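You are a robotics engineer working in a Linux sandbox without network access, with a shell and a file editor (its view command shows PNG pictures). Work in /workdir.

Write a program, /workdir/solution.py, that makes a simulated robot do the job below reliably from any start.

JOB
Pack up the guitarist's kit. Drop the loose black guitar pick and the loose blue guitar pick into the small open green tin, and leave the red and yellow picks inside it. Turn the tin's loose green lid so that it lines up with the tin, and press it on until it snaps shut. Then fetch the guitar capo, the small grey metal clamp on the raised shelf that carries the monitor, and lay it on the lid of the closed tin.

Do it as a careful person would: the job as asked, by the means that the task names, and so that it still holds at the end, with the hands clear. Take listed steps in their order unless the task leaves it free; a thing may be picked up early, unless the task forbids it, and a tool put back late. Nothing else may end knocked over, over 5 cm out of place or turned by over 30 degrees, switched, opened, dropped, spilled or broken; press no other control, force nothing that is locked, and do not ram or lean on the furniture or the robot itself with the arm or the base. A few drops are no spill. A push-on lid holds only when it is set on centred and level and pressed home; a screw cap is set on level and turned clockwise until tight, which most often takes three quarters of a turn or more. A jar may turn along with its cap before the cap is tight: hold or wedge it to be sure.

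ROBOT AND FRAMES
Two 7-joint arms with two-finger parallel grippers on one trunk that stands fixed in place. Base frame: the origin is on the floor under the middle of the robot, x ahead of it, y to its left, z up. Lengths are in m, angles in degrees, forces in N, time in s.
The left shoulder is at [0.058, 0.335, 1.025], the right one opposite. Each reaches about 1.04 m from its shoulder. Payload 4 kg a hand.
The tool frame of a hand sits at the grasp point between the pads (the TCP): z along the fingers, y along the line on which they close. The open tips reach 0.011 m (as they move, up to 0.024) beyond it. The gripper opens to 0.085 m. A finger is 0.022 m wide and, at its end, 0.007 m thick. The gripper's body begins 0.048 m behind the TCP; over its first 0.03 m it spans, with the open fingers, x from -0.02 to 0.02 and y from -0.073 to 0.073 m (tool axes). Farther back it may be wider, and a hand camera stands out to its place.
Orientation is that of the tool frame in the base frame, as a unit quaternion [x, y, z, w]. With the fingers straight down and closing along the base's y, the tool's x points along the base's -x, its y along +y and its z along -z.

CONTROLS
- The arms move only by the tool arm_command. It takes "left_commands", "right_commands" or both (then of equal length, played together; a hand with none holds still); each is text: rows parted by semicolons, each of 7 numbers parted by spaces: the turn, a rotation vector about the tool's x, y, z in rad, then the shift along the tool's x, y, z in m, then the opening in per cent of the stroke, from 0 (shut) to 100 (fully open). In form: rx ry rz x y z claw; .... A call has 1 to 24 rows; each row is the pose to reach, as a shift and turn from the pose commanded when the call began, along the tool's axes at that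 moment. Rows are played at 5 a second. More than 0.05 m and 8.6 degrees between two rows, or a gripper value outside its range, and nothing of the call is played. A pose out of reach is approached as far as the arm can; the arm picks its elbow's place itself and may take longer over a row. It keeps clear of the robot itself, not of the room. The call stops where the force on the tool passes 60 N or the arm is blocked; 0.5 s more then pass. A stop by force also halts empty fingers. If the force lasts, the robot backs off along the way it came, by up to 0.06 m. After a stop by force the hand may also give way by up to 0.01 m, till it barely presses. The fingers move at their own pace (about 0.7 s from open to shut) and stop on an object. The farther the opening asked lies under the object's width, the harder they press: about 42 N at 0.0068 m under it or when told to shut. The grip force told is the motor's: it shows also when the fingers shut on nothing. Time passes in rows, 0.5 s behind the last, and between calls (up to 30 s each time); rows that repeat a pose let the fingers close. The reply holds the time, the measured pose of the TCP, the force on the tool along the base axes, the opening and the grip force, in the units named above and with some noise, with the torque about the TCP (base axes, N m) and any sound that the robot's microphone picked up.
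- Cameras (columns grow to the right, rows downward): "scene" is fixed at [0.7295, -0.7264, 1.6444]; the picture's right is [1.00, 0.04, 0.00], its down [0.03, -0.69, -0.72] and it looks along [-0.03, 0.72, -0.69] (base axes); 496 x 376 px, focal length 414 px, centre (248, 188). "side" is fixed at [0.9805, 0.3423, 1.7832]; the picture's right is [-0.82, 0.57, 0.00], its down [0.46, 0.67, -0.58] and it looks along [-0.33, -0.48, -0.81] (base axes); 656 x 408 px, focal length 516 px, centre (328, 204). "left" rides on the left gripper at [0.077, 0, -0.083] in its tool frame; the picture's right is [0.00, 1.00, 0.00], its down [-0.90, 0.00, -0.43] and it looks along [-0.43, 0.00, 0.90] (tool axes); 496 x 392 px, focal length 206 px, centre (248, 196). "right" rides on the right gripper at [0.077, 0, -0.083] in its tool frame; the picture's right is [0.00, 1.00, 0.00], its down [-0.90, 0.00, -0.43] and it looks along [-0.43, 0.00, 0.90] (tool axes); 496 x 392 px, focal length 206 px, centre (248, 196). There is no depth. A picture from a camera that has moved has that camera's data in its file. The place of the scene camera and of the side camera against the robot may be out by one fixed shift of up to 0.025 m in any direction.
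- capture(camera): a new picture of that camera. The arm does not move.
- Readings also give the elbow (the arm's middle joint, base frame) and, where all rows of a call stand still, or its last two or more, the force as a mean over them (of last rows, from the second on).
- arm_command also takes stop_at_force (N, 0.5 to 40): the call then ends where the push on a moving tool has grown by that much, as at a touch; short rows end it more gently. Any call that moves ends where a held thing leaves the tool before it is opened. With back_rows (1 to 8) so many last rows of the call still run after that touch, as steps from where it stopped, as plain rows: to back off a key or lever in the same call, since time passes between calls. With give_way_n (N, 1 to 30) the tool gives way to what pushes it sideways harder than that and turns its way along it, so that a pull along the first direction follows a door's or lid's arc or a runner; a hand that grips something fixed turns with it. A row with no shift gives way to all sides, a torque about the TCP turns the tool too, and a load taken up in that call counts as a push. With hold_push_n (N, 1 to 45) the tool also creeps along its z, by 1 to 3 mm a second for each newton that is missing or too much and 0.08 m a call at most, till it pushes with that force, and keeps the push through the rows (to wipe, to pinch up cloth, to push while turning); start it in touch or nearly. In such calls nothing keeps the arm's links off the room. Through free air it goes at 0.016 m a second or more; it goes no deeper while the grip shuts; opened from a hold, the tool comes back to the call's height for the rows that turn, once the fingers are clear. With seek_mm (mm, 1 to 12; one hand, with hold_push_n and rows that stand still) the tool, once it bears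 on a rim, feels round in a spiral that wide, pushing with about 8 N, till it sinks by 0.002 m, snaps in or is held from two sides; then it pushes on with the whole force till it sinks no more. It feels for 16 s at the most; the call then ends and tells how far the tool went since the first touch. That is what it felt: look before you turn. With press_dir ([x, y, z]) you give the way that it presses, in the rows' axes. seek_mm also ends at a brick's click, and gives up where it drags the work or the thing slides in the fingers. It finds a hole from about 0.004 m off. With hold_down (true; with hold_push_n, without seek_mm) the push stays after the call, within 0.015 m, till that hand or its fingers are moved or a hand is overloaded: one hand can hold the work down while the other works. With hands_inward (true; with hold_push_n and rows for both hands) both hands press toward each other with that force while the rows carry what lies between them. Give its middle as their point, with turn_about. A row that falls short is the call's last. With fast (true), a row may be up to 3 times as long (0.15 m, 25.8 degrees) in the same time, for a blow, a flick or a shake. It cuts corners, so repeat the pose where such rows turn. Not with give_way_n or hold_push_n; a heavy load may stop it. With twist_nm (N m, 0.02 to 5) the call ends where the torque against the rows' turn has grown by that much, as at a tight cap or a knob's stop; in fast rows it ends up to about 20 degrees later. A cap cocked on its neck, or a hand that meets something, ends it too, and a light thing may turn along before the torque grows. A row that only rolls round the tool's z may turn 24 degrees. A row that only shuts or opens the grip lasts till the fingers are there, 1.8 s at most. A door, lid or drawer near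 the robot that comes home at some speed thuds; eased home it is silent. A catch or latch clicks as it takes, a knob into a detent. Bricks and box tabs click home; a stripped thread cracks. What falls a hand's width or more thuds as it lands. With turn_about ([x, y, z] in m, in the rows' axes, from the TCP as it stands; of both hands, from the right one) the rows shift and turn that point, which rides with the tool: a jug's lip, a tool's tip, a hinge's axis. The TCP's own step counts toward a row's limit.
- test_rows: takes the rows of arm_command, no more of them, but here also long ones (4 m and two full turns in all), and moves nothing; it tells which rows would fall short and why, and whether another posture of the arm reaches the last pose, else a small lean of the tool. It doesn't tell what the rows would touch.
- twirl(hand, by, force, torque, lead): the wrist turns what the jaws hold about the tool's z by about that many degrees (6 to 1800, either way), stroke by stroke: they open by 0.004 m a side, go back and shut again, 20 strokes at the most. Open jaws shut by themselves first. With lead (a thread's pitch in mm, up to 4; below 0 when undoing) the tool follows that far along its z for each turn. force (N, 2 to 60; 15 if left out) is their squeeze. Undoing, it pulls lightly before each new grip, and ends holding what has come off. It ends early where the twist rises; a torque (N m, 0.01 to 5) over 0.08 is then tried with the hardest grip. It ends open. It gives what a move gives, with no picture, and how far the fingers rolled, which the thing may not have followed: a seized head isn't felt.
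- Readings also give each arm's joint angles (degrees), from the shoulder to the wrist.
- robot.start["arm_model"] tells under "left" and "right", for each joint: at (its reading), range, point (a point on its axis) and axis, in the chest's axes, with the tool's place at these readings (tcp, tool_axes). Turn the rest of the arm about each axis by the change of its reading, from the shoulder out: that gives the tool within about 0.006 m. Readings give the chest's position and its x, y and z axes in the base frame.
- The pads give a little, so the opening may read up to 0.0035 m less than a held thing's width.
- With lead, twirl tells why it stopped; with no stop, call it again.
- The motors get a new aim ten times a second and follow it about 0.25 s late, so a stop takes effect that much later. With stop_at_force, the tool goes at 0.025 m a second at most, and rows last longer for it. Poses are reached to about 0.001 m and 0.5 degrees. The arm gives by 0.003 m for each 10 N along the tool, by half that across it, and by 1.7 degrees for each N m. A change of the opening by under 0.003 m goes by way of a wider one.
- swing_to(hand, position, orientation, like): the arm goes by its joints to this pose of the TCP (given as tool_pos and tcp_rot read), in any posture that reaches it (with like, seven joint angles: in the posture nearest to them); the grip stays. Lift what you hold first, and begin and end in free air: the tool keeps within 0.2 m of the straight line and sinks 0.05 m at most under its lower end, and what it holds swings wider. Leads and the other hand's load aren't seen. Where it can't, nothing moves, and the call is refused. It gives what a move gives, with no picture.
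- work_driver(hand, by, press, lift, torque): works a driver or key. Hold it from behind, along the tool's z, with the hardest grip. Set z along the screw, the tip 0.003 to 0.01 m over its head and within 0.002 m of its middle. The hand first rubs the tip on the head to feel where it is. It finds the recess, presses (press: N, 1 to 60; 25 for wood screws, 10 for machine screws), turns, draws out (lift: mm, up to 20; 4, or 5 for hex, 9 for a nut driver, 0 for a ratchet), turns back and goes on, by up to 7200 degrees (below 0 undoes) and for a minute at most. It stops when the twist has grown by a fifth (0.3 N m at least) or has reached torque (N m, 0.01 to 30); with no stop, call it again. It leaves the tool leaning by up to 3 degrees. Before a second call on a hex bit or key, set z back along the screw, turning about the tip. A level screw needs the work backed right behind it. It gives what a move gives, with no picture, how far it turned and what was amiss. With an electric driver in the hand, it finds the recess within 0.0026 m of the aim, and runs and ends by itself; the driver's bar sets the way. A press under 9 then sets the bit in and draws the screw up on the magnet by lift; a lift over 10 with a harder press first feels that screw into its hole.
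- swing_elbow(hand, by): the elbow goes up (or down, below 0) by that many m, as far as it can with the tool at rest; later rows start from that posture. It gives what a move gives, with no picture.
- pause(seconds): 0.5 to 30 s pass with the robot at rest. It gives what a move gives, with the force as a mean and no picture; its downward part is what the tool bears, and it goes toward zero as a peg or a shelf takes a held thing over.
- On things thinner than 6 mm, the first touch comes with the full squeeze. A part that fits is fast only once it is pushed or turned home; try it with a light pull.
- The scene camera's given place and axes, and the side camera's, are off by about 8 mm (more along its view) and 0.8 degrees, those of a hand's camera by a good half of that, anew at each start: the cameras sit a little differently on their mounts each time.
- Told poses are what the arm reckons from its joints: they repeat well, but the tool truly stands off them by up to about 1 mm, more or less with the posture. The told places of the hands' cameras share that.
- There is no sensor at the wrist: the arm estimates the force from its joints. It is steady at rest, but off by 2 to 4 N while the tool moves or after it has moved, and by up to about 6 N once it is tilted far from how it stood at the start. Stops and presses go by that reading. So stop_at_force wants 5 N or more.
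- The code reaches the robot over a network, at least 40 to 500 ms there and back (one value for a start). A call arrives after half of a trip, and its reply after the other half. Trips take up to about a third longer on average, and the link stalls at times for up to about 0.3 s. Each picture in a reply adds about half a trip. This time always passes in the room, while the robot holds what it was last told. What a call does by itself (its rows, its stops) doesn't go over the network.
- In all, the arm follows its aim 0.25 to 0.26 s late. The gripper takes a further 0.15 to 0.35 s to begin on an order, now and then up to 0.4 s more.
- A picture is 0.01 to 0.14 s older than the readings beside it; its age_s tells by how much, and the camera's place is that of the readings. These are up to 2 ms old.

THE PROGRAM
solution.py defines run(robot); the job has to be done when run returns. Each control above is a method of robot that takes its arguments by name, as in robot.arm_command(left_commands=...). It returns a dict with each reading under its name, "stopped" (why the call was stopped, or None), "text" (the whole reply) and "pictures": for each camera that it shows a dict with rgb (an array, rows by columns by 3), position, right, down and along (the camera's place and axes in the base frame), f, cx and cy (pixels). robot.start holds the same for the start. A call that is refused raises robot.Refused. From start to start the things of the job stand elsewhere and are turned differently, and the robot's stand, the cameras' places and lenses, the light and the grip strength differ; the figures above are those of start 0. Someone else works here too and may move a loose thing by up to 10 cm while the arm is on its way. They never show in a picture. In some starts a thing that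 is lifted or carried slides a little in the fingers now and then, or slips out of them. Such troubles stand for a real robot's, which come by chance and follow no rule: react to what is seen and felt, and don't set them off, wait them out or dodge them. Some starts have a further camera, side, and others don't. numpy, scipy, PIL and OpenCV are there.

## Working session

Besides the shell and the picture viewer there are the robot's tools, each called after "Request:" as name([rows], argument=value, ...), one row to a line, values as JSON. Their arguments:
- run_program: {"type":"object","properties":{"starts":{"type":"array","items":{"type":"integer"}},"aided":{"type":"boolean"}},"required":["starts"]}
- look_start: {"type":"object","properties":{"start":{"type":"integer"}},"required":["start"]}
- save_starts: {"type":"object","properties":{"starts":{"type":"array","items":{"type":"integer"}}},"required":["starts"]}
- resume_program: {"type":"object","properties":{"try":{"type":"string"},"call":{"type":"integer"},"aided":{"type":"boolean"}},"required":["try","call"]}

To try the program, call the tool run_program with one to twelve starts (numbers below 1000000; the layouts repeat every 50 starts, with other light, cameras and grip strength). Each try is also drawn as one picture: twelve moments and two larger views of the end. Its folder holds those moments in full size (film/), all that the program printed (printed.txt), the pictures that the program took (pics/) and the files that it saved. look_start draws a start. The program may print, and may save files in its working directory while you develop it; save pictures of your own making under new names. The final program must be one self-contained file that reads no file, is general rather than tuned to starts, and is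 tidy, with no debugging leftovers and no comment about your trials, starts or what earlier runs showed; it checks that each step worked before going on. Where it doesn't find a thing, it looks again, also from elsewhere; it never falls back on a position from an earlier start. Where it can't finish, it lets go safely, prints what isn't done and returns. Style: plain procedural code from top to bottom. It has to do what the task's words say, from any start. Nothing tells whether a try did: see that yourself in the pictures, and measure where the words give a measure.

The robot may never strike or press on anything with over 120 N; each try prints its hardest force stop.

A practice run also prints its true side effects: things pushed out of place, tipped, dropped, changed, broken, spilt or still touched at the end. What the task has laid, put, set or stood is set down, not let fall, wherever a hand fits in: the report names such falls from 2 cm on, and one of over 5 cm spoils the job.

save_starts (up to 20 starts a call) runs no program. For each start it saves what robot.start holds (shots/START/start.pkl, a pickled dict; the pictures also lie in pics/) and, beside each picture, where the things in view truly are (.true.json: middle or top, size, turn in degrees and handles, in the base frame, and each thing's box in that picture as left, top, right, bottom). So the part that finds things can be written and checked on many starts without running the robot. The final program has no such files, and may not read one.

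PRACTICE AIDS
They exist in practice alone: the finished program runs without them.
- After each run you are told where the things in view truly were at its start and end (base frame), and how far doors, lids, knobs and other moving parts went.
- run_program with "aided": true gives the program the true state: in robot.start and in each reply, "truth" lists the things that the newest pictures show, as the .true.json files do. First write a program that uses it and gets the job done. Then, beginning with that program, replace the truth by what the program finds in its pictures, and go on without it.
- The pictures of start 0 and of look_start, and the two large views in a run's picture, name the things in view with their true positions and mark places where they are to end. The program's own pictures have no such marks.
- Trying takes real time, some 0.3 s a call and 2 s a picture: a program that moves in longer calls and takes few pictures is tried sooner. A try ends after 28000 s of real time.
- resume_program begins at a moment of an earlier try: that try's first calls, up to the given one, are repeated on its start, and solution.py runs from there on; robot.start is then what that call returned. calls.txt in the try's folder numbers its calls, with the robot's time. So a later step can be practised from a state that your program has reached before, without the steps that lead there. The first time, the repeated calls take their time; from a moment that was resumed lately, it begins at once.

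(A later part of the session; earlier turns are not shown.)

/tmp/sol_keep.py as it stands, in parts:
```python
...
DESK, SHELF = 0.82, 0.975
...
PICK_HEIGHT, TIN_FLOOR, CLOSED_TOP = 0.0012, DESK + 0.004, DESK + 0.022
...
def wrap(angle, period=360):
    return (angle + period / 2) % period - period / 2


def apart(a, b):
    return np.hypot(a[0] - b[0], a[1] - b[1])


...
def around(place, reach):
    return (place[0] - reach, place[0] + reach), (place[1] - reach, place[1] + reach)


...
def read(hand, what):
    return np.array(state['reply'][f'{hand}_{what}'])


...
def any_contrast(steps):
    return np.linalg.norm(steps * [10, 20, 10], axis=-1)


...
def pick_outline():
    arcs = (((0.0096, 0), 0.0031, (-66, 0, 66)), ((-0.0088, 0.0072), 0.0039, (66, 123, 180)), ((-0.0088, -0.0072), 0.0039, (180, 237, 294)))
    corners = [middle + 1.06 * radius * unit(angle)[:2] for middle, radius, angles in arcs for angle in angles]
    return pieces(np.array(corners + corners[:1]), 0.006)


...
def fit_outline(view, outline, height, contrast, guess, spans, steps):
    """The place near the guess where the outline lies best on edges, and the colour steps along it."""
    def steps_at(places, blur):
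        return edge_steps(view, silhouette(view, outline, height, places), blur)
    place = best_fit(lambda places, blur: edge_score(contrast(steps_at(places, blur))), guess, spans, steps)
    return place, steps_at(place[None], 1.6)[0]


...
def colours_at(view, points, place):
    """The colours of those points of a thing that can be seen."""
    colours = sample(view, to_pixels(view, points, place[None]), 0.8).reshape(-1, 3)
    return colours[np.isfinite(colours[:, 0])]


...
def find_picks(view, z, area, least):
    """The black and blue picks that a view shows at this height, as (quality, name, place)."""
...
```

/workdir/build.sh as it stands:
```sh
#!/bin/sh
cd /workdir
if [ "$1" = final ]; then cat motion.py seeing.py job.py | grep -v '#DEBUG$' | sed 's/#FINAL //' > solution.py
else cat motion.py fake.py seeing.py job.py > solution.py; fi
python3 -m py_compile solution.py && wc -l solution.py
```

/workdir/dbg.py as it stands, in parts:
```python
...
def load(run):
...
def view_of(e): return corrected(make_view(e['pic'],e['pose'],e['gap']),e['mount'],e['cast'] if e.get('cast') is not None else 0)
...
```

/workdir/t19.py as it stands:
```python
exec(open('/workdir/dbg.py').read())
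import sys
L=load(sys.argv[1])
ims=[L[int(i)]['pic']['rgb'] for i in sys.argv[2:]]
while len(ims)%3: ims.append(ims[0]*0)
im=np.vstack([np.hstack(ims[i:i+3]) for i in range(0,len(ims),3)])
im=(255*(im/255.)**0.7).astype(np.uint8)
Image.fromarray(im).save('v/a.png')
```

```bash
cd /workdir; grep -v "^   saw\|INTIN" runs/056_start128/trace.txt | sed 's/ err.* J / /' | grep -v "^LOOK" | cut -c1-120 | head -135 | tail -128
```

```text
MOUNT left [ 0.0021  0.0002 -0.0029  0.025 ] [0.     0.1063 0.0931]
  l t=26 [0.4  0.46 1.1 ] 0 15 [-14, -3, 12, 102, -6, 68, 28]
  r t=30 [ 0.47  -0.03   0.955] 0 25 [36, 22, -14, 103, 36, 44, -73]
  r t=32 [ 0.58  -0.03   0.955] 0 25 [28, 32, -14, 87, 33, 46, -59]
  r t=34 [ 0.68  -0.03   0.955] -0 30 [26, 40, -12, 74, 34, 45, -54]
MOUNT right [0.0021 0.0029 0.0001 0.1   ] [ 0.     -0.0088  0.005 ]
KEYBOARD [(array([ 0.757, -0.327,  0.829,  0.   ]), (np.float64(0.11699999999999577), 0.44))]
  r t=50 [0.5426 0.006  0.89  ] -2 17 [31, 39, -16, 86, 30, 48, -63]
  r t=51 [0.5426 0.006  0.8754] -2 17 [32, 40, -15, 87, 30, 46, -64]
  r t=54 [0.5427 0.0053 0.8604] -2 17 [32, 41, -14, 88, 31, 44, -65]
  r t=56 [0.5427 0.0053 0.8364] -2 17 [32, 42, -14, 88, 32, 42, -66]
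  r t=58 [0.5424 0.0052 0.8446] -2 17 [32, 42, -14, 88, 32, 42, -66]
  r t=59 [0.5424 0.0052 0.8546] -2 17 [32, 41, -14, 88, 31, 43, -65]
PINCH black ('right', 0, 90, 17) True
  r t=60 [0.5424 0.0052 0.8766] -2 17 [32, 39, -15, 87, 30, 46, -63]
  r t=63 [ 0.6923 -0.0213  0.878 ] 26 17 [14, 54, -28, 61, 28, 54, -16]
CARRIED black False
  r t=64 [ 0.6923 -0.0213  0.878 ] 26 17 [14, 53, -28, 62, 29, 54, -16]
  r t=65 [ 0.6923 -0.0213  0.895 ] 26 17 [14, 52, -28, 60, 28, 56, -15]
  r t=67 [ 0.6923 -0.0213  0.895 ] 26 17 [14, 52, -28, 60, 28, 56, -15]
  r t=73 [ 0.6126 -0.0165  0.89  ] 16 49 [69, 44, 48, 114, 36, -18, -67]
  r t=74 [ 0.6126 -0.0165  0.8735] 16 49 [69, 47, 49, 114, 34, -21, -66]
SEARCH black
  r t=78 [ 0.6126 -0.0165  0.89  ] 16 49 [69, 44, 48, 114, 35, -18, -66]
  r t=80 [ 0.47  -0.03   0.955] 0 25 [56, 21, 13, 104, 21, 39, -60]
  r t=85 [ 0.6155 -0.0168  0.89  ] 16 42 [52, 37, 25, 107, 35, -1, -57]
  r t=86 [ 0.6155 -0.0168  0.8746] 16 42 [54, 39, 27, 108, 34, -4, -57]
  r t=91 [ 0.6155 -0.0168  0.8566] 16 42 [55, 42, 29, 108, 32, -7, -57]
  r t=93 [ 0.6155 -0.0168  0.8566] 16 42 [55, 42, 29, 108, 32, -7, -57]
  r t=95 [ 0.6155 -0.0168  0.8566] 16 42 [55, 42, 29, 108, 32, -7, -57]
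SEARCH black
  r t=96 [ 0.6155 -0.0168  0.89  ] 16 42 [53, 37, 25, 107, 34, -2, -56]
  r t=99 [ 0.47  -0.03   0.955] 0 25 [57, 21, 14, 104, 20, 39, -59]
  r t=105 [ 0.4  -0.46  1.1 ] 0 15 [20, -5, 42, 102, -2, 68, 24]
  l t=108 [ 0.6155 -0.0165  0.89  ] 16 42 [60, 46, 20, 85, 40, 38, -94]
  l t=110 [ 0.6155 -0.0165  0.8746] 16 42 [60, 47, 21, 86, 40, 35, -95]
  l t=115 [ 0.6155 -0.0165  0.8566] 16 42 [61, 49, 22, 87, 41, 33, -97]
  l t=116 [ 0.6155 -0.0165  0.8566] 16 42 [61, 49, 22, 87, 41, 33, -97]
  l t=118 [ 0.6155 -0.0165  0.8566] 16 42 [61, 49, 22, 87, 41, 33, -97]
SEARCH black
  l t=119 [ 0.6155 -0.0165  0.9   ] 16 42 [60, 45, 20, 85, 39, 38, -92]
  l t=124 [0.4  0.46 1.1 ] 0 15 [6, -4, 30, 102, -4, 68, 26]
  r t=127 [ 0.47  -0.03   0.955] 0 25 [55, 21, 11, 104, 22, 39, -61]
  r t=132 [ 0.6153 -0.0164  0.89  ] 15 42 [53, 37, 26, 106, 38, 0, -60]
  r t=133 [ 0.6153 -0.0164  0.8746] 15 42 [55, 40, 28, 107, 36, -3, -61]
  r t=138 [ 0.6153 -0.0164  0.8566] 15 42 [57, 42, 31, 108, 35, -6, -61]
  r t=139 [ 0.6153 -0.0164  0.8566] 15 42 [57, 42, 31, 108, 35, -6, -61]
  r t=141 [ 0.6153 -0.0164  0.8566] 15 42 [57, 42, 31, 108, 35, -6, -61]
SEARCH black
  r t=142 [ 0.6153 -0.0164  0.89  ] 15 42 [54, 37, 26, 106, 36, 0, -60]
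  r t=144 [ 0.47  -0.03   0.955] 0 25 [55, 22, 11, 104, 22, 39, -61]
  r t=150 [ 0.4  -0.46  1.1 ] 0 15 [17, -5, 40, 102, -3, 68, 24]
  l t=154 [ 0.6155 -0.0163  0.89  ] 15 42 [62, 46, 24, 87, 36, 35, -91]
  l t=155 [ 0.6155 -0.0163  0.8746] 15 42 [62, 47, 24, 87, 37, 33, -92]
  l t=161 [ 0.6155 -0.0163  0.8566] 15 42 [63, 49, 25, 88, 37, 31, -94]
  l t=163 [ 0.6155 -0.0163  0.8566] 15 42 [63, 49, 25, 88, 37, 31, -94]
  l t=165 [ 0.6155 -0.0163  0.8566] 15 42 [63, 49, 25, 88, 37, 31, -94]
SEARCH black
  l t=166 [ 0.6155 -0.0163  0.9   ] 15 42 [62, 45, 23, 86, 36, 36, -89]
  l t=170 [0.4  0.46 1.1 ] 0 15 [10, -5, 34, 102, -4, 68, 26]
  r t=174 [ 0.47  -0.03   0.955] 0 25 [54, 21, 10, 104, 22, 39, -60]
  r t=178 [ 0.6154 -0.0164  0.89  ] 15 42 [54, 37, 26, 106, 38, -1, -61]
  r t=179 [ 0.6154 -0.0164  0.8746] 15 42 [56, 40, 29, 107, 36, -4, -61]
  r t=184 [ 0.6154 -0.0164  0.8566] 15 42 [57, 42, 31, 108, 35, -7, -61]
  r t=186 [ 0.6154 -0.0164  0.8566] 15 42 [57, 42, 31, 108, 35, -7, -61]
  r t=188 [ 0.6154 -0.0164  0.8566] 15 42 [57, 42, 31, 108, 35, -7, -61]
SEARCH black
  r t=188 [ 0.6154 -0.0164  0.89  ] 15 42 [54, 37, 27, 107, 37, -1, -60]
  r t=190 [ 0.47  -0.03   0.955] 0 25 [55, 21, 11, 104, 22, 39, -60]
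  r t=196 [ 0.4  -0.46  1.1 ] 0 15 [17, -5, 40, 102, -3, 68, 24]
  l t=200 [ 0.6131 -0.0176  0.89  ] 16 49 [73, 51, 38, 90, 34, 30, -96]
  l t=201 [ 0.6131 -0.0176  0.8735] 16 49 [74, 53, 38, 90, 35, 28, -98]
  l t=206 [ 0.613  -0.0154  0.8585] 15 49 [74, 54, 39, 91, 35, 26, -99]
  l t=208 [ 0.613  -0.0154  0.8345] 15 49 [74, 56, 40, 91, 34, 24, -100]
  l t=210 [ 0.612  -0.0164  0.8419] 15 49 [74, 56, 40, 91, 35, 24, -100]
  l t=211 [ 0.612  -0.0164  0.8519] 15 49 [74, 56, 40, 91, 34, 24, -100]
PINCH black ('left', 0, 90, 49) True
  l t=212 [ 0.6123 -0.0169  0.866 ] 15 49 [74, 54, 39, 91, 34, 26, -98]
  l t=214 [ 0.6778 -0.0158  0.876 ] -30 49 [59, 52, 48, 102, 58, -32, -79]
  l t=219 [0.6255 0.0137 0.876 ] -30 49 [64, 49, 53, 114, 50, -38, -70]
  l t=224 [ 0.6777 -0.0174  0.876 ] -30 49 [58, 52, 48, 101, 58, -32, -79]
  l t=229 [0.6255 0.0123 0.876 ] -30 49 [63, 49, 53, 114, 50, -38, -70]
  l t=234 [ 0.6771 -0.0178  0.876 ] -30 49 [58, 51, 48, 101, 58, -32, -79]
  l t=238 [ 0.6775 -0.0162  0.876 ] -30 49 [58, 51, 48, 102, 58, -32, -79]
  l t=241 [ 0.6775 -0.0162  0.855 ] -30 49 [58, 54, 48, 102, 53, -33, -76]
CARRIED black True
  l t=242 [ 0.6775 -0.0162  0.855 ] -30 49 [58, 54, 48, 102, 53, -33, -76]
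  l t=244 [ 0.6775 -0.0162  0.895 ] -30 49 [58, 49, 47, 101, 62, -30, -81]
  l t=245 [ 0.6775 -0.0162  0.895 ] -30 49 [58, 49, 47, 101, 62, -30, -81]
  l t=252 [ 0.5785 -0.0943  0.89  ] -16 17 [72, 60, 68, 71, 124, -65, -173]
  l t=254 [ 0.5785 -0.0943  0.8754] -16 17 [72, 61, 68, 72, 123, -64, -172]
  l t=256 [ 0.579  -0.0946  0.8604] -15 17 [72, 62, 67, 72, 122, -63, -173]
  l t=259 [ 0.579  -0.0946  0.8364] -15 17 [72, 63, 66, 73, 121, -61, -172]
  l t=260 [ 0.5785 -0.0938  0.8438] -15 17 [72, 63, 67, 73, 121, -61, -172]
  l t=262 [ 0.5785 -0.0938  0.8538] -15 17 [72, 62, 67, 72, 122, -62, -173]
PINCH blue ('left', 0, 90, 17) True
  l t=263 [ 0.5785 -0.0938  0.8758] -15 17 [72, 61, 68, 71, 123, -64, -174]
  l t=265 [ 0.6903 -0.0239  0.878 ] -30 17 [51, 62, 61, 57, 121, -69, -152]
  l t=269 [ 0.691  -0.0242  0.878 ] -30 17 [51, 62, 61, 57, 121, -69, -152]
  l t=271 [ 0.691  -0.0242  0.857 ] -30 17 [52, 64, 60, 59, 120, -66, -151]
CARRIED blue True
  l t=273 [ 0.691  -0.0242  0.857 ] -30 17 [52, 64, 60, 59, 120, -66, -151]
  l t=274 [ 0.691  -0.0242  0.895 ] -30 17 [51, 62, 62, 56, 122, -70, -153]
  l t=276 [ 0.691  -0.0242  0.895 ] -30 17 [51, 62, 62, 56, 122, -70, -153]
LID ('left', np.float64(0.0), np.float64(16.5625), 12)
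  l t=281 [ 0.6881 -0.0266  0.89  ] 17 12 [55, 74, 92, 50, 100, -87, -175]
ASTRAY
  l t=282 [ 0.6881 -0.0266  0.8719] 17 12 [55, 78, 101, 50, 92, -92, -176]
ASTRAY
  l t=285 [0.6324 0.2009 0.89  ] 0 12 [52, 76, 103, 86, 96, -94, -144]
  l t=286 [0.6324 0.2009 0.8749] 0 12 [52, 77, 102, 86, 96, -93, -143]
  l t=288 [0.6287 0.2002 0.8549] -0 12 [52, 79, 101, 89, 94, -92, -142]
  l t=290 [0.6287 0.2002 0.8399] -0 12 [53, 80, 100, 89, 93, -91, -142]
  l t=292 [0.6287 0.2002 0.8399] -0 12 [53, 80, 100, 89, 93, -91, -142]
  l t=293 [0.6287 0.2002 0.8739] -0 12 [52, 77, 102, 88, 95, -93, -143]
  l t=295 [ 0.5909 -0.0552  0.8739] 17 12 [64, 80, 106, 76, 95, -96, -175]
ASTRAY
  l t=296 [ 0.5909 -0.0552  0.8739] 17 12 [64, 80, 106, 77, 95, -96, -175]
ASTRAY
  l t=297 [ 0.5909 -0.0552  0.8739] 17 12 [65, 80, 106, 77, 95, -96, -176]
ASTRAY
  l t=298 [ 0.5909 -0.0552  0.8739] 17 12 [65, 80, 106, 77, 95, -96, -176]
ASTRAY
  l t=300 [ 0.6809 -0.0232  0.8704] 17 12 [65, 81, 107, 77, 94, -96, -175]
ASTRAY
  l t=301 [ 0.6809 -0.0232  0.8704] 17 12 [65, 81, 106, 76, 94, -96, -175]
ASTRAY
  l t=302 [ 0.6809 -0.0232  0.8704] 17 12 [65, 81, 106, 76, 94, -96, -175]
```

```bash
cd /workdir; grep -v "^  [lr] t=" runs/056_start128/trace.txt | sed -n 13,50p | cut -c1-140; python3 t19.py 056_start128 7 8 9 10 12 20
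```

```text
   saw blue [   0.5763   -0.0929    0.8212 -106.125 ] off [1.3 0.1] z 0.2 turn -0.1 tilt 0
KEYBOARD [(array([ 0.757, -0.327,  0.829,  0.   ]), (np.float64(0.11699999999999577), 0.44))]
LOOK 6 right pinch
   saw black [  0.54     0.0055   0.8212 -91.625 ] off [ 1.  -0.5] z 0.2 turn 0.4 tilt 0
   saw blue [   0.576    -0.0935    0.8212 -105.75  ] off [ 1.  -0.5] z 0.2 turn 0.2 tilt 0
PINCH black ('right', 0, 90, 17) True
CARRIED black False
LOOK 7 right stow_pick
   saw tin [ 0.6867 -0.022   0.84   17.0312] off [-0.3  0. ] z 0.0 turn 0.0 tilt 0
   saw black [  0.6227  -0.0136   0.8212 -73.75  ] off [0.7 0.4] z 0.2 turn 0.2 tilt 0
LOOK 8 right pinch
   saw tin [ 0.6882 -0.0222  0.84   17.8125] off [ 1.2 -0.2] z 0.0 turn 0.8 tilt 0
SEARCH black
LOOK 9 right lookouts
   saw tin [ 0.689  -0.0237  0.84   16.875 ] off [ 2.  -1.7] z 0.0 turn -0.1 tilt 0
   saw lid [ 0.633   0.2011  0.828  -0.3125] off [3.  1.1] z 1.0 turn -0.3 tilt 0
   saw black [  0.6229  -0.0147   0.8212 -74.125 ] off [ 0.9 -0.7] z 0.2 turn -0.1 tilt 0
   saw blue [   0.5759   -0.0937    0.8212 -105.875 ] off [ 0.9 -0.7] z 0.2 turn 0.1 tilt 0
LOOK 10 right pinch
   saw tin [ 0.6884 -0.0221  0.84   17.5   ] off [ 1.4 -0.1] z 0.0 turn 0.5 tilt 0
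SEARCH black
LOOK 11 right lookouts
   saw tin [ 0.6892 -0.0234  0.84   17.0312] off [ 2.2 -1.4] z 0.0 turn 0.0 tilt 0
   saw lid [0.6331 0.2014 0.828  0.    ] off [3.1 1.4] z 1.0 turn 0.0 tilt 0
   saw black [  0.623   -0.0144   0.8212 -74.    ] off [ 1.  -0.4] z 0.2 turn 0.0 tilt 0
   saw blue [   0.576    -0.0935    0.8212 -106.125 ] off [ 1.  -0.5] z 0.2 turn -0.1 tilt 0
LOOK 12 left pinch
   saw tin [ 0.6874 -0.0207  0.84   17.3438] off [0.4 1.3] z 0.0 turn 0.3 tilt 0
SEARCH black
LOOK 13 right lookouts
   saw tin [ 0.689  -0.0232  0.84   17.0312] off [ 2.  -1.2] z 0.0 turn 0.0 tilt 0
   saw lid [ 0.6329  0.2013  0.828  -0.3125] off [2.9 1.3] z 1.0 turn -0.3 tilt 0
   saw black [  0.6228  -0.0144   0.8212 -75.    ] off [ 0.8 -0.4] z 0.2 turn -1.0 tilt 0
   saw blue [   0.576    -0.0933    0.8212 -105.375 ] off [ 1.  -0.3] z 0.2 turn 0.6 tilt 0
LOOK 14 right pinch
   saw tin [ 0.6882 -0.0223  0.84   17.3438] off [ 1.2 -0.3] z 0.0 turn 0.3 tilt 0
SEARCH black
LOOK 15 right lookouts
```

View /workdir/v/a.png

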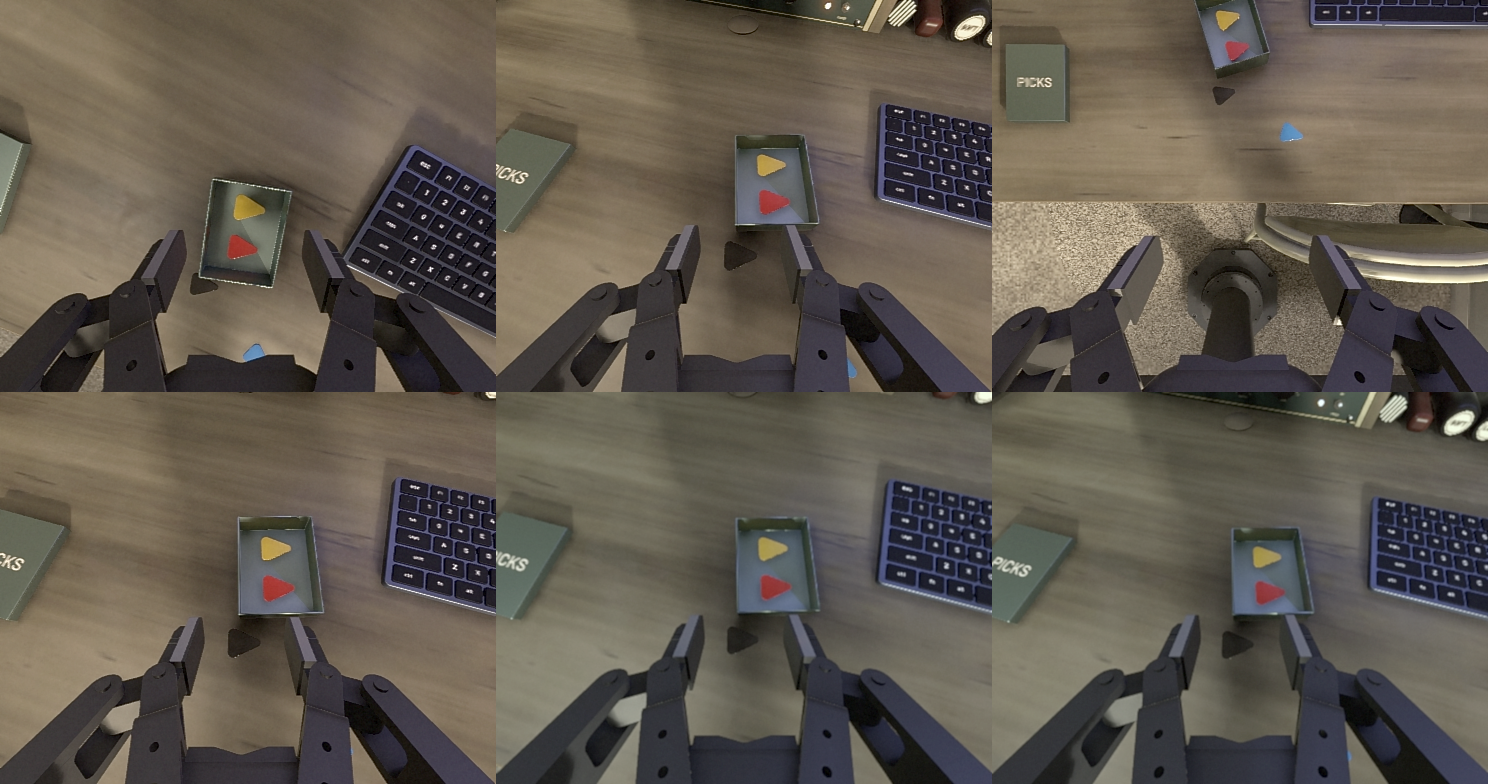

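```bash
cd /workdir; cat > t36.py <<'E'
exec(open('/workdir/dbg.py').read())
import sys
L=load(sys.argv[1]); name=sys.argv[2]
outline=pick_outline()
for i in map(int,sys.argv[3:]):
    e=L[i]; view=view_of(e); exp=e['places'][name]
    place, steps = fit_outline(view, outline, 0, any_contrast, exp, (0.004, 0.004, 0, 12), (0.001, 0.001, 1, 4))
    inside, around_ = (colours_at(view, np.multiply.outer(scales, outline), place) for scales in ((0.2, 0.45, 0.7), (1.5, 1.7)))
    colour, ground = np.median(inside, axis=0), np.median(around_, axis=0)
    un = np.percentile(any_contrast(inside - colour), 80) , np.median(any_contrast(around_ - ground))
    t=min([t for t in e['truth'] if t['name']=='guitar pick'],key=lambda t:apart(t['centre'],exp))
    print(i,((place[:2]-t['centre'][:2])*1000).round(1),round(wrap(place[3]-t['yaw']+90),1),'frac',np.mean(any_contrast(steps)>0.7).round(2),'p15',np.nanpercentile(any_contrast(steps), 15).round(2),'un',np.round(un,2),colour,ground,[ (round(float(q),2),n) for q,n,p in find_picks(view,DESK+PICK_HEIGHT,around(exp,0.03),0)])
E
./build.sh; python3 t36.py 056_start128 black 8 10 12 14 16 18 20; grep -v "^  [lr] t=" runs/056_start151/trace.txt | grep "PINCH\|CARRIED\|saw black\|SEARCH\|MOUNT" | cut -c1-140 | head -50
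```

```text
1289 solution.py
8 [ 0.4 -0.1] -0.1 frac 1.0 p15 2.08 un [1.05 1.83] [ 3.0371 -0.1711 -0.195 ] [ 3.8264 -0.1576 -0.2298] [(0.12, 'black'), (0.66, 'black')]
10 [0.3 0. ] -0.6 frac 1.0 p15 1.22 un [1.02 2.03] [ 3.0625 -0.1594 -0.1851] [ 3.8865 -0.1557 -0.2343] [(0.12, 'black'), (0.36, 'black'), (0.04, 'blue')]
12 [-0.2  0.6] 0.1 frac 1.0 p15 1.73 un [0.95 1.62] [ 3.0249 -0.1384 -0.2077] [ 3.899  -0.1502 -0.2579] [(0.17, 'black'), (0.61, 'black')]
14 [0.3 0.1] 0.4 frac 1.0 p15 1.81 un [0.82 2.14] [ 3.0321 -0.1615 -0.1958] [ 3.8611 -0.1553 -0.2404] [(0.55, 'black')]
16 [-0.   0.4] 0.0 frac 1.0 p15 1.8 un [0.97 1.67] [ 2.9303 -0.1522 -0.2108] [ 3.8228 -0.1536 -0.2553] [(0.14, 'black'), (0.61, 'black')]
18 [ 0.4 -0. ] 0.2 frac 1.0 p15 1.6 un [1.16 2.19] [ 3.0626 -0.1626 -0.1955] [ 3.8897 -0.1587 -0.2361] [(0.16, 'black'), (0.44, 'black')]
20 [-0.2  0.7] -0.6 frac 1.0 p15 2.65 un [1.1  1.31] [ 3.0055 -0.1411 -0.21  ] [ 3.8549 -0.1539 -0.2447] [(0.07, 'black'), (0.96, 'black')]
MOUNT left [ 0.0037 -0.0053 -0.0027  0.025 ] [0.     0.1048 0.0503]
MOUNT right [ 0.0037  0.0003 -0.0035  0.    ] [ 0.     -0.0098 -0.0222]
   saw black [   0.6228   -0.0093    0.8212 -173.5   ] off [ 1.8 -0.3] z 0.2 turn -1.5 tilt 0
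   saw black [   0.6194   -0.0081    0.8212 -172.25  ] off [-1.6  0.9] z 0.2 turn -0.2 tilt 0
PINCH black ('right', 0, -90, 17) False
   saw black [   0.6259   -0.0116    0.8212 -173.5   ] off [-1.1 -2.6] z 0.2 turn -0.5 tilt 0
PINCH black ('left', 0, 90, 17) False
   saw black [   0.6239   -0.0111    0.8212 -175.    ] off [-1.1 -3.1] z 0.2 turn 0.0 tilt 0
PINCH black ('left', 0, 90, 17) False
   saw black [   0.6213   -0.006     0.8212 -179.125 ] off [-1.7  1. ] z 0.2 turn -0.1 tilt 0
PINCH black ('right', 0, -90, 17) False
   saw black [  0.6345  -0.0056   0.8212 180.25  ] off [0.5 0.4] z 0.2 turn -0.8 tilt 0
   saw black [  0.6346  -0.0055   0.8212 180.875 ] off [0.6 0.5] z 0.2 turn -0.1 tilt 0
PINCH black ('right', 2, -90, 17) False
   saw black [  0.6312   0.0033   0.8212 176.    ] off [-1.8  1.3] z 0.2 turn 1.0 tilt 0
   saw black [  0.6313   0.0033   0.8212 174.75  ] off [-1.7  1.3] z 0.2 turn -0.2 tilt 0
PINCH black ('right', 0, -90, 17) True
CARRIED black False
   saw black [   0.6302    0.0024    0.8212 -185.5   ] off [0.2 0.4] z 0.2 turn -0.5 tilt 0
   saw black [  0.6287   0.0029   0.8212 174.625 ] off [-1.3  0.9] z 0.2 turn -0.4 tilt 0
PINCH black ('right', 0, -90, 17) True
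CARRIED black False
   saw black [  0.5996   0.0205   0.8212 155.5   ] off [0.6 0.5] z 0.2 turn 0.5 tilt 0
   saw black [  0.5996   0.0173   0.8212 156.    ] off [ 0.6 -2.7] z 0.2 turn 1.0 tilt 0
PINCH black ('left', 1, 90, 17) False
   saw black [  0.5982   0.0177   0.8212 157.    ] off [ 0.2 -2.3] z 0.2 turn 1.0 tilt 0
PINCH black ('left', 1, 90, 17) False
SEARCH black
   saw black [  0.5989   0.02     0.8212 157.5   ] off [ 2.9 -0. ] z 0.2 turn 0.5 tilt 0
   saw black [  0.5971   0.0185   0.8212 158.125 ] off [ 1.1 -1.5] z 0.2 turn 1.1 tilt 0
PINCH black ('right', 1, 90, 17) False
   saw black [  0.5972   0.0187   0.8212 156.25  ] off [ 1.2 -2.3] z 0.2 turn 0.2 tilt 0
PINCH black ('right', 1, 90, 17) False
   saw black [  0.5968   0.0177   0.8212 156.875 ] off [ 0.8 -2.3] z 0.2 turn -0.1 tilt 0
PINCH black ('right', 1, 90, 17) False
   saw black [  0.6013   0.021    0.8212 158.25  ] off [ 0.3 -2. ] z 0.2 turn -0.8 tilt 0
PINCH black ('left', 1, 90, 17) False
   saw black [   0.6       0.0215    0.8212 -198.375 ] off [ 1.  -2.5] z 0.2 turn 1.6 tilt 0
PINCH black ('left', 1, 90, 17) False
   saw black [  0.5999   0.0214   0.8212 159.625 ] off [ 0.9 -2.6] z 0.2 turn 0.6 tilt 0
PINCH black ('left', 1, 90, 17) False
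   saw black [   0.6023    0.0252    0.8212 -196.5   ] off [ 1.3 -1.8] z 0.2 turn 0.5 tilt 0
PINCH black ('right', 1, 90, 17) False
   saw black [  0.601    0.0245   0.8212 165.25  ] off [ 1.  -1.5] z 0.2 turn 0.2 tilt 0
PINCH black ('right', 1, 90, 17) False
   saw black [  0.6008   0.0248   0.8212 164.    ] off [ 0.8 -1.2] z 0.2 turn -1.0 tilt 0
PINCH black ('right', 1, 90, 17) True
CARRIED black True
PINCH blue ('left', 0, 90, 17) False
PINCH blue ('left', 0, 90, 17) True
```

```bash
cd /workdir && wc -l motion.py seeing.py job.py fake.py && cat motion.py
```

```text
  298 motion.py
  320 seeing.py
  646 job.py
   25 fake.py
 1289 total
"""Packs the guitarist's kit: two picks into the tin, the lid pressed on, the capo laid on top."""
import contextlib
import itertools

import cv2
import numpy as np
from scipy.spatial.transform import Rotation

# A thing's place is [x, y, z of its top, heading of its long axis]; metres and degrees.
DESK, SHELF = 0.82, 0.975
TIN = np.array([0.082, 0.062, 0.020])
LID = np.array([0.086, 0.066, 0.008])
BAR = np.array([0.070, 0.015, 0.016])
PICK_HEIGHT, TIN_FLOOR, CLOSED_TOP = 0.0012, DESK + 0.004, DESK + 0.022
CAPO_MIDDLE, CAPO_WIDTH = 0.0195, 0.048
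SIZES = {'tin': TIN, 'lid': LID, 'closed tin': np.array([0.086, 0.066, 0.022]), 'black': (0.024, 0.02), 'blue': (0.024, 0.02)}
KEYS, KEYBOARD_LENGTH = DESK + 0.009, 0.44
WORK_AREA, WHOLE_DESK, SHELF_AREA = ((0.502, 0.92), (-0.35, 0.55)), ((0.502, 0.96), (-0.55, 0.55)), ((0.93, 1.10), (-0.55, 0.05))
CELL = 0.0015
# The desk's wood in white light: greenness and blueness.
WOOD = (-0.146, -0.276)
# Ways to pinch a pick by its rim: turn from its axis, width, middle (toward the tip, to the left).
PINCHES = ((0, 0.0254, 0, 0), (66.3, 0.021, -0.00615, -0.00115), (-66.3, 0.021, -0.00615, 0.00115))
# Tall furniture round the work area (place, length and width): the rack with the shelf, the drawer unit.
FURNITURE = [(np.array([1.125, 0, SHELF, 0]), (0.40, 2.0)), (np.array([0.975, 0.63, 0.985, 0]), (0.40, 0.50))]
# Poses from which the desk is seen (x, y, heading, lean); the first six cover all of it.
LOOKOUTS = ((0.47, 0.27, 0, 25), (0.58, 0.27, 0, 25), (0.68, 0.25, 0, 30), (0.47, -0.03, 0, 25), (0.58, -0.03, 0, 25), (0.68, -0.03, 0, 30),
            (0.50, 0.40, -20, 30), (0.52, 0.12, -30, 20), (0.68, 0.12, -15, 35), (0.52, -0.18, 25, 30), (0.70, -0.22, 15, 35),
            (0.72, -0.34, -10, 35), (0.56, -0.38, 0, 25))
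LOOKOUT_HEIGHT = DESK + 0.135
SHELF_LOOKOUTS = ((0.84, -0.30), (0.87, -0.16), (0.88, -0.38))
# How far a tin that is out of reach is pulled nearer for each degree that it is turned.
PULL = 0.0015
# How a lid that was let go may rest (height, slopes along and across it): beside the tin, on its rim, or leaning on it.
LID_RESTS = ((0.008, (0, 0)), (0.027, (0, 0)), (0.028, (0.14, 0)), (0.028, (-0.14, 0)), (0.028, (0, 0.16)), (0.028, (0, -0.16)),
             (0.021, (0.26, 0)), (0.021, (-0.26, 0)), (0.021, (0, 0.33)), (0.021, (0, -0.33)))
# The way of the lid's low corner from the tin's: mm along both walls, mm up, and how far the lid is tipped.
HOOKING = ((-5, 10, 0), (-5, 7, 0.5), (-5, 4, 1), (-5, 0, 1), (-5, -5, 1), (-5, -5, 1), (-2, -5, 1), (1, -5, 1), (3.5, -5, 1),
           (3.7, -5, 0.8), (3.9, -5, 0.6), (4.1, -4.8, 0.4), (4.3, -4.5, 0.2), (4.5, -4.2, 0), (4.5, -4.2, 0))

SHOULDER = {'left': np.array([0.058, 0.335, 1.025]), 'right': np.array([0.058, -0.335, 1.025])}
WRIST_REACH = 0.712
# Joint angles of an arm with its elbow up and nothing twisted.
EASY_POSTURE = [0, 5, 0, 100, 0, 68, 0]
FULL_GAP = 0.085
UP = np.array([0.0, 0.0, 1.0])

state = {}


# ---------------------------------------------------------------- geometry

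def unit(az):
    return np.array([np.cos(np.radians(az)), np.sin(np.radians(az)), 0.0])


def wrap(angle, period=360):
    return (angle + period / 2) % period - period / 2


def apart(a, b):
    return np.hypot(a[0] - b[0], a[1] - b[1])


def at_height(place, z):
    return np.array([place[0], place[1], z])


def heading_to(start, end):
    return np.degrees(np.arctan2(end[1] - start[1], end[0] - start[0]))


def bearing(hand, pos):
    return heading_to(SHOULDER[hand], pos)


def frame(az, lean):
    """Tool axes with the fingers leaning toward heading az, the camera on top and the jaws level."""
    z = unit(az) * np.sin(np.radians(lean)) - UP * np.cos(np.radians(lean))
    y = unit(az - 90)
    return np.column_stack([np.cross(y, z), y, z])


def tip_length(gap):
    """How far the fingertips stand out beyond the TCP; they move on an arc."""
    return np.sqrt(0.0572 ** 2 - (gap / 2 - 0.005) ** 2) - 0.0329


def toe(az, lean, gap):
    """From the TCP to the middle between the two lowest corners of the fingertips."""
    return frame(az, lean) @ [-0.011, 0, tip_length(gap)]


def reachable(hand, pos, az, lean):
    wrist = pos - 0.31 * frame(az, lean)[:, 2]
    return np.linalg.norm(wrist - SHOULDER[hand]) < WRIST_REACH and abs(wrap(az - bearing(hand, pos))) < 140


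def hand_points(gap):
    """Points on the outside of fingers, gripper, camera and wrist, in the tool frame."""
    points = []
    for back, outs, half in ((0, (0, 0.008), 0.011), (0.008, (0, 0.008), 0.011), (0.017, (0, 0.015), 0.0135),
                             (0.028, (0, 0.018), 0.0135), (0.039, (0, 0.014, 0.028), 0.02), (0.052, (0, 0.016, 0.033), 0.02)):
        points += [(x, side * (gap / 2 + out), tip_length(gap) - back) for x in (-half, 0, half) for out in outs for side in (-1, 1)]
    points += [(x, y, -0.05) for x in (-0.02, 0.02) for y in np.linspace(-0.07, 0.07, 7)]
    points += [(x, y, z) for x, z in ((0.096, -0.072), (0.108, -0.095)) for y in (-0.022, 0.022)]
    points += [(0.08, y, z) for y in (-0.045, 0.045) for z in (-0.14, -0.18)]
    points += [0.047 * unit(a) + z * UP for a in range(0, 360, 45) for z in (-0.09, -0.14, -0.19, -0.24)]
    return np.array(points)


def clearance(pos, az, lean, gap, boxes):
    """Least distance between the hand and upright boxes; negative inside one."""
    points = pos + hand_points(gap) @ frame(az, lean).T
    least = 1.0
    for place, size in boxes:
        rel = points - place[:3]
        out = np.column_stack([abs(rel @ unit(place[3])) - size[0] / 2, abs(rel @ unit(place[3] + 90)) - size[1] / 2, rel[:, 2]])
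        least = min(least, (np.linalg.norm(np.maximum(out, 0), axis=1) + np.minimum(out.max(axis=1), 0)).min())
    return least


def crowding(pos, az, lean, gap, but):
    """Cost of coming near the furniture or any known thing except the one named."""
    things = [(place, SIZES[name]) for name, place in state['places'].items() if name != but] + state['keyboard']
    return (max(0, 0.004 - clearance(pos, az, lean, gap, things)) * 1000
            + max(0, 0.015 - clearance(pos, az, lean, gap, FURNITURE)) * 200)


def outside(points, place, size):
    """How far points (x, y) lie outside a thing's footprint; negative inside."""
    rel = np.asarray(points)[..., :2] - place[:2]
    return np.maximum(abs(rel @ unit(place[3])[:2]) - size[0] / 2, abs(rel @ unit(place[3] + 90)[:2]) - size[1] / 2)


def overlap(place, size, other, other_size):
    """How far one thing's outline reaches into another's footprint; negative if they are apart."""
    edge = place[:2] + rectangle(size)[:, 0] @ np.array([unit(place[3])[:2], unit(place[3] + 90)[:2]])
    return -outside(edge, other, other_size).min()


def desk_grid(z):
    return [np.array([x, y, z]) for x in np.arange(0.54, 0.85, 0.03) for y in np.arange(-0.2, 0.42, 0.03)]


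def on_keys(point, margin):
    return any(outside(point, *box) < margin for box in state['keyboard'])


def free_desk(point):
    """Whether a thing let go over this point would lie on the desk, beside the keyboard."""
    return point[0] > WORK_AREA[0][0] + 0.015 and not on_keys(point, 0.03)


def facing(place, az):
    """The direction of a thing's long axis that is nearest to az."""
    return az + wrap(place[3] - az, 180)


def around(place, reach):
    return (place[0] - reach, place[0] + reach), (place[1] - reach, place[1] + reach)


# ---------------------------------------------------------------- arms

def read(hand, what):
    return np.array(state['reply'][f'{hand}_{what}'])


def tool_pose(hand):
    return read(hand, 'tool_pos'), Rotation.from_quat(read(hand, 'tcp_rot')).as_matrix()


def adopt(hand, pos, axes):
    """Takes this as the pose that the hand was last told."""
    az = np.degrees(np.arctan2(axes[0, 1], -axes[1, 1]))
    lean = np.degrees(np.arctan2(axes[:, 2] @ unit(az), -axes[2, 2]))
    state[hand].update(pos=pos, axes=axes, lean=lean, az=bearing(hand, pos) + wrap(az - bearing(hand, pos)))


def play(hand, poses, **options):
    """Leads a hand through poses (position, axes); tells whether it got to the last one."""
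    arm = state[hand]
    for first in range(0, len(poses), 24):
        part = poses[first:first + 24]
        rows = [[*Rotation.from_matrix(arm['axes'].T @ axes).as_rotvec(), *(arm['axes'].T @ (pos - arm['pos'])),
                 min(100, arm['gap'] / 0.000851)] for pos, axes in part]
        text = ';'.join(' '.join(f'{value:.5f}' for value in row) for row in rows)
        state['reply'] = state['robot'].arm_command(**{f'{hand}_commands': text}, **options)
        trace(hand, part[-1], options)#DEBUG
        state['snapped'] |= 'snap' in state['reply']['text']
        pos, axes = tool_pose(hand)
        astray = np.linalg.norm(pos - part[-1][0]) > 0.012 or np.linalg.norm(axes - part[-1][1]) > 0.1
        if state['reply']['stopped'] or astray or 'hold_push_n' in options:
            if astray and not state['reply']['stopped']: say('ASTRAY')#DEBUG
            adopt(hand, pos, axes)
            return False
        adopt(hand, *part[-1])
    return True


def move(hand, pos=None, az=None, lean=None, gap=None, step=0.04, hold=0, **options):
    """Goes straight to a pose, of which what is left out stays; tells whether it got there."""
    arm = state[hand]
    start = np.array([*arm['pos'], arm['az'], arm['lean']])
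    goal = np.array([*(arm['pos'] if pos is None else pos), arm['az'] if az is None else az, arm['lean'] if lean is None else lean])
    goal[3] = bearing(hand, goal) + wrap(goal[3] - bearing(hand, goal))
    arm['gap'] = arm['gap'] if gap is None else gap
    change = goal - start
    count = int(np.ceil(max(0.5, np.linalg.norm(change[:3]) / step, np.linalg.norm(change[3:]) / 7.5)))
    way = [start + change * min(1, (i + 1) / count) for i in range(count + hold)]
    return play(hand, [(pose[:3], frame(*pose[3:])) for pose in way], **options)


def aim(hand, pos):
    """The pose to command so that the hand, with its present offset, ends over pos."""
    return pos + at_height(state[hand]['pos'] - read(hand, 'tool_pos'), 0)


def rise(hand, by, **options):
    return move(hand, state[hand]['pos'] + by * UP, **options)


def lift_clear(hand, z):
    """Raises an empty hand to at least this height."""
    for _ in range(2):
        if state[hand]['pos'][2] < z - 0.002:
            move(hand, at_height(state[hand]['pos'], z))


def feel_down(hand, pos, **options):
    """Sinks slowly toward pos until it touches; returns how far above pos it ended."""
    move(hand, pos, step=0.003, stop_at_force=5, **options)
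    return read(hand, 'tool_pos')[2] - pos[2]


def twist(hand):
    """How far the joints that turn the upper arm about itself have wound up."""
    return abs(read(hand, 'joint angles')[[0, 2]]).max()


def unwind(hand):
    """Swings the arm into an easy posture with the hand staying where it is."""
    arm = state[hand]
    with contextlib.suppress(state['robot'].Refused):
        state['reply'] = state['robot'].swing_to(hand=hand, position=arm['pos'].tolist(), like=EASY_POSTURE,
                                                 orientation=Rotation.from_matrix(arm['axes']).as_quat().tolist())
        say('UNWIND', hand, state['reply']['stopped'], read(hand, 'joint angles'))#DEBUG
        if state['reply']['stopped']:
            adopt(hand, *tool_pose(hand))


def park(hand):
    if not state[hand]['parked']:
        lift_clear(hand, DESK + 0.08)
        move(hand, [0.40, 0.46 if hand == 'left' else -0.46, 1.10], 0, 15)
        state[hand]['parked'] = True
        if twist(hand) > 50:
            unwind(hand)


def travel(hand, pos, az, lean, gap):
    """Brings an empty hand to a pose over the desk, with the other arm out of the way."""
    park('right' if hand == 'left' else 'left')
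    if twist(hand) > 110:
        park(hand)
    arm = state[hand]
    arm['parked'] = False
    if apart(arm['pos'], pos) > 0.03 or abs(wrap(arm['az'] - az)) > 25:
        lift_clear(hand, DESK + 0.07)
        if pos[2] < DESK + 0.07:
            move(hand, at_height(pos, DESK + 0.07), az, lean, gap)
    move(hand, pos, az, lean, gap, hold=1)


def carry(hand, pos, az, lean, holds, step=0.025):
    """Moves a held thing to a pose, going on after a stop while it is still held; tells whether it is."""
    for _ in range(4):
        if move(hand, pos, az, lean, step=step, hold=1) or not holds(hand):
            break
    return holds(hand)


def carry_over_desk(hand, pos, az, lean, holds, avoid):
    """Carries a thing at a level, by a way round the things to avoid where the straight one crosses them."""
    arm = state[hand]
    start, options = arm['pos'], []
    for via in [(start + pos) / 2] + desk_grid(pos[2]):
        way = np.concatenate([np.linspace(start, via, 20), np.linspace(via, pos, 20)])
        lengths = np.linalg.norm(np.diff(way, axis=0), axis=1)
        over = sum(lengths[outside(way[1:], place, size) < 0.025].sum() for place, size in avoid)
        share = lengths[:19].sum() / max(lengths.sum(), 0.001)
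        turn = wrap(arm['az'] - bearing(hand, start)) * (1 - share) + wrap(az - bearing(hand, pos)) * share
        pose = via, bearing(hand, via) + turn, arm['lean'] + share * (lean - arm['lean'])
        if not options or reachable(hand, *pose):
            options.append((lengths.sum() + 8 * over + 0.02 * bool(options), pose))
    detour = min(options, key=lambda option: option[0])
    return (detour is options[0] or carry(hand, *detour[1], holds)) and carry(hand, pos, az, lean, holds)
```

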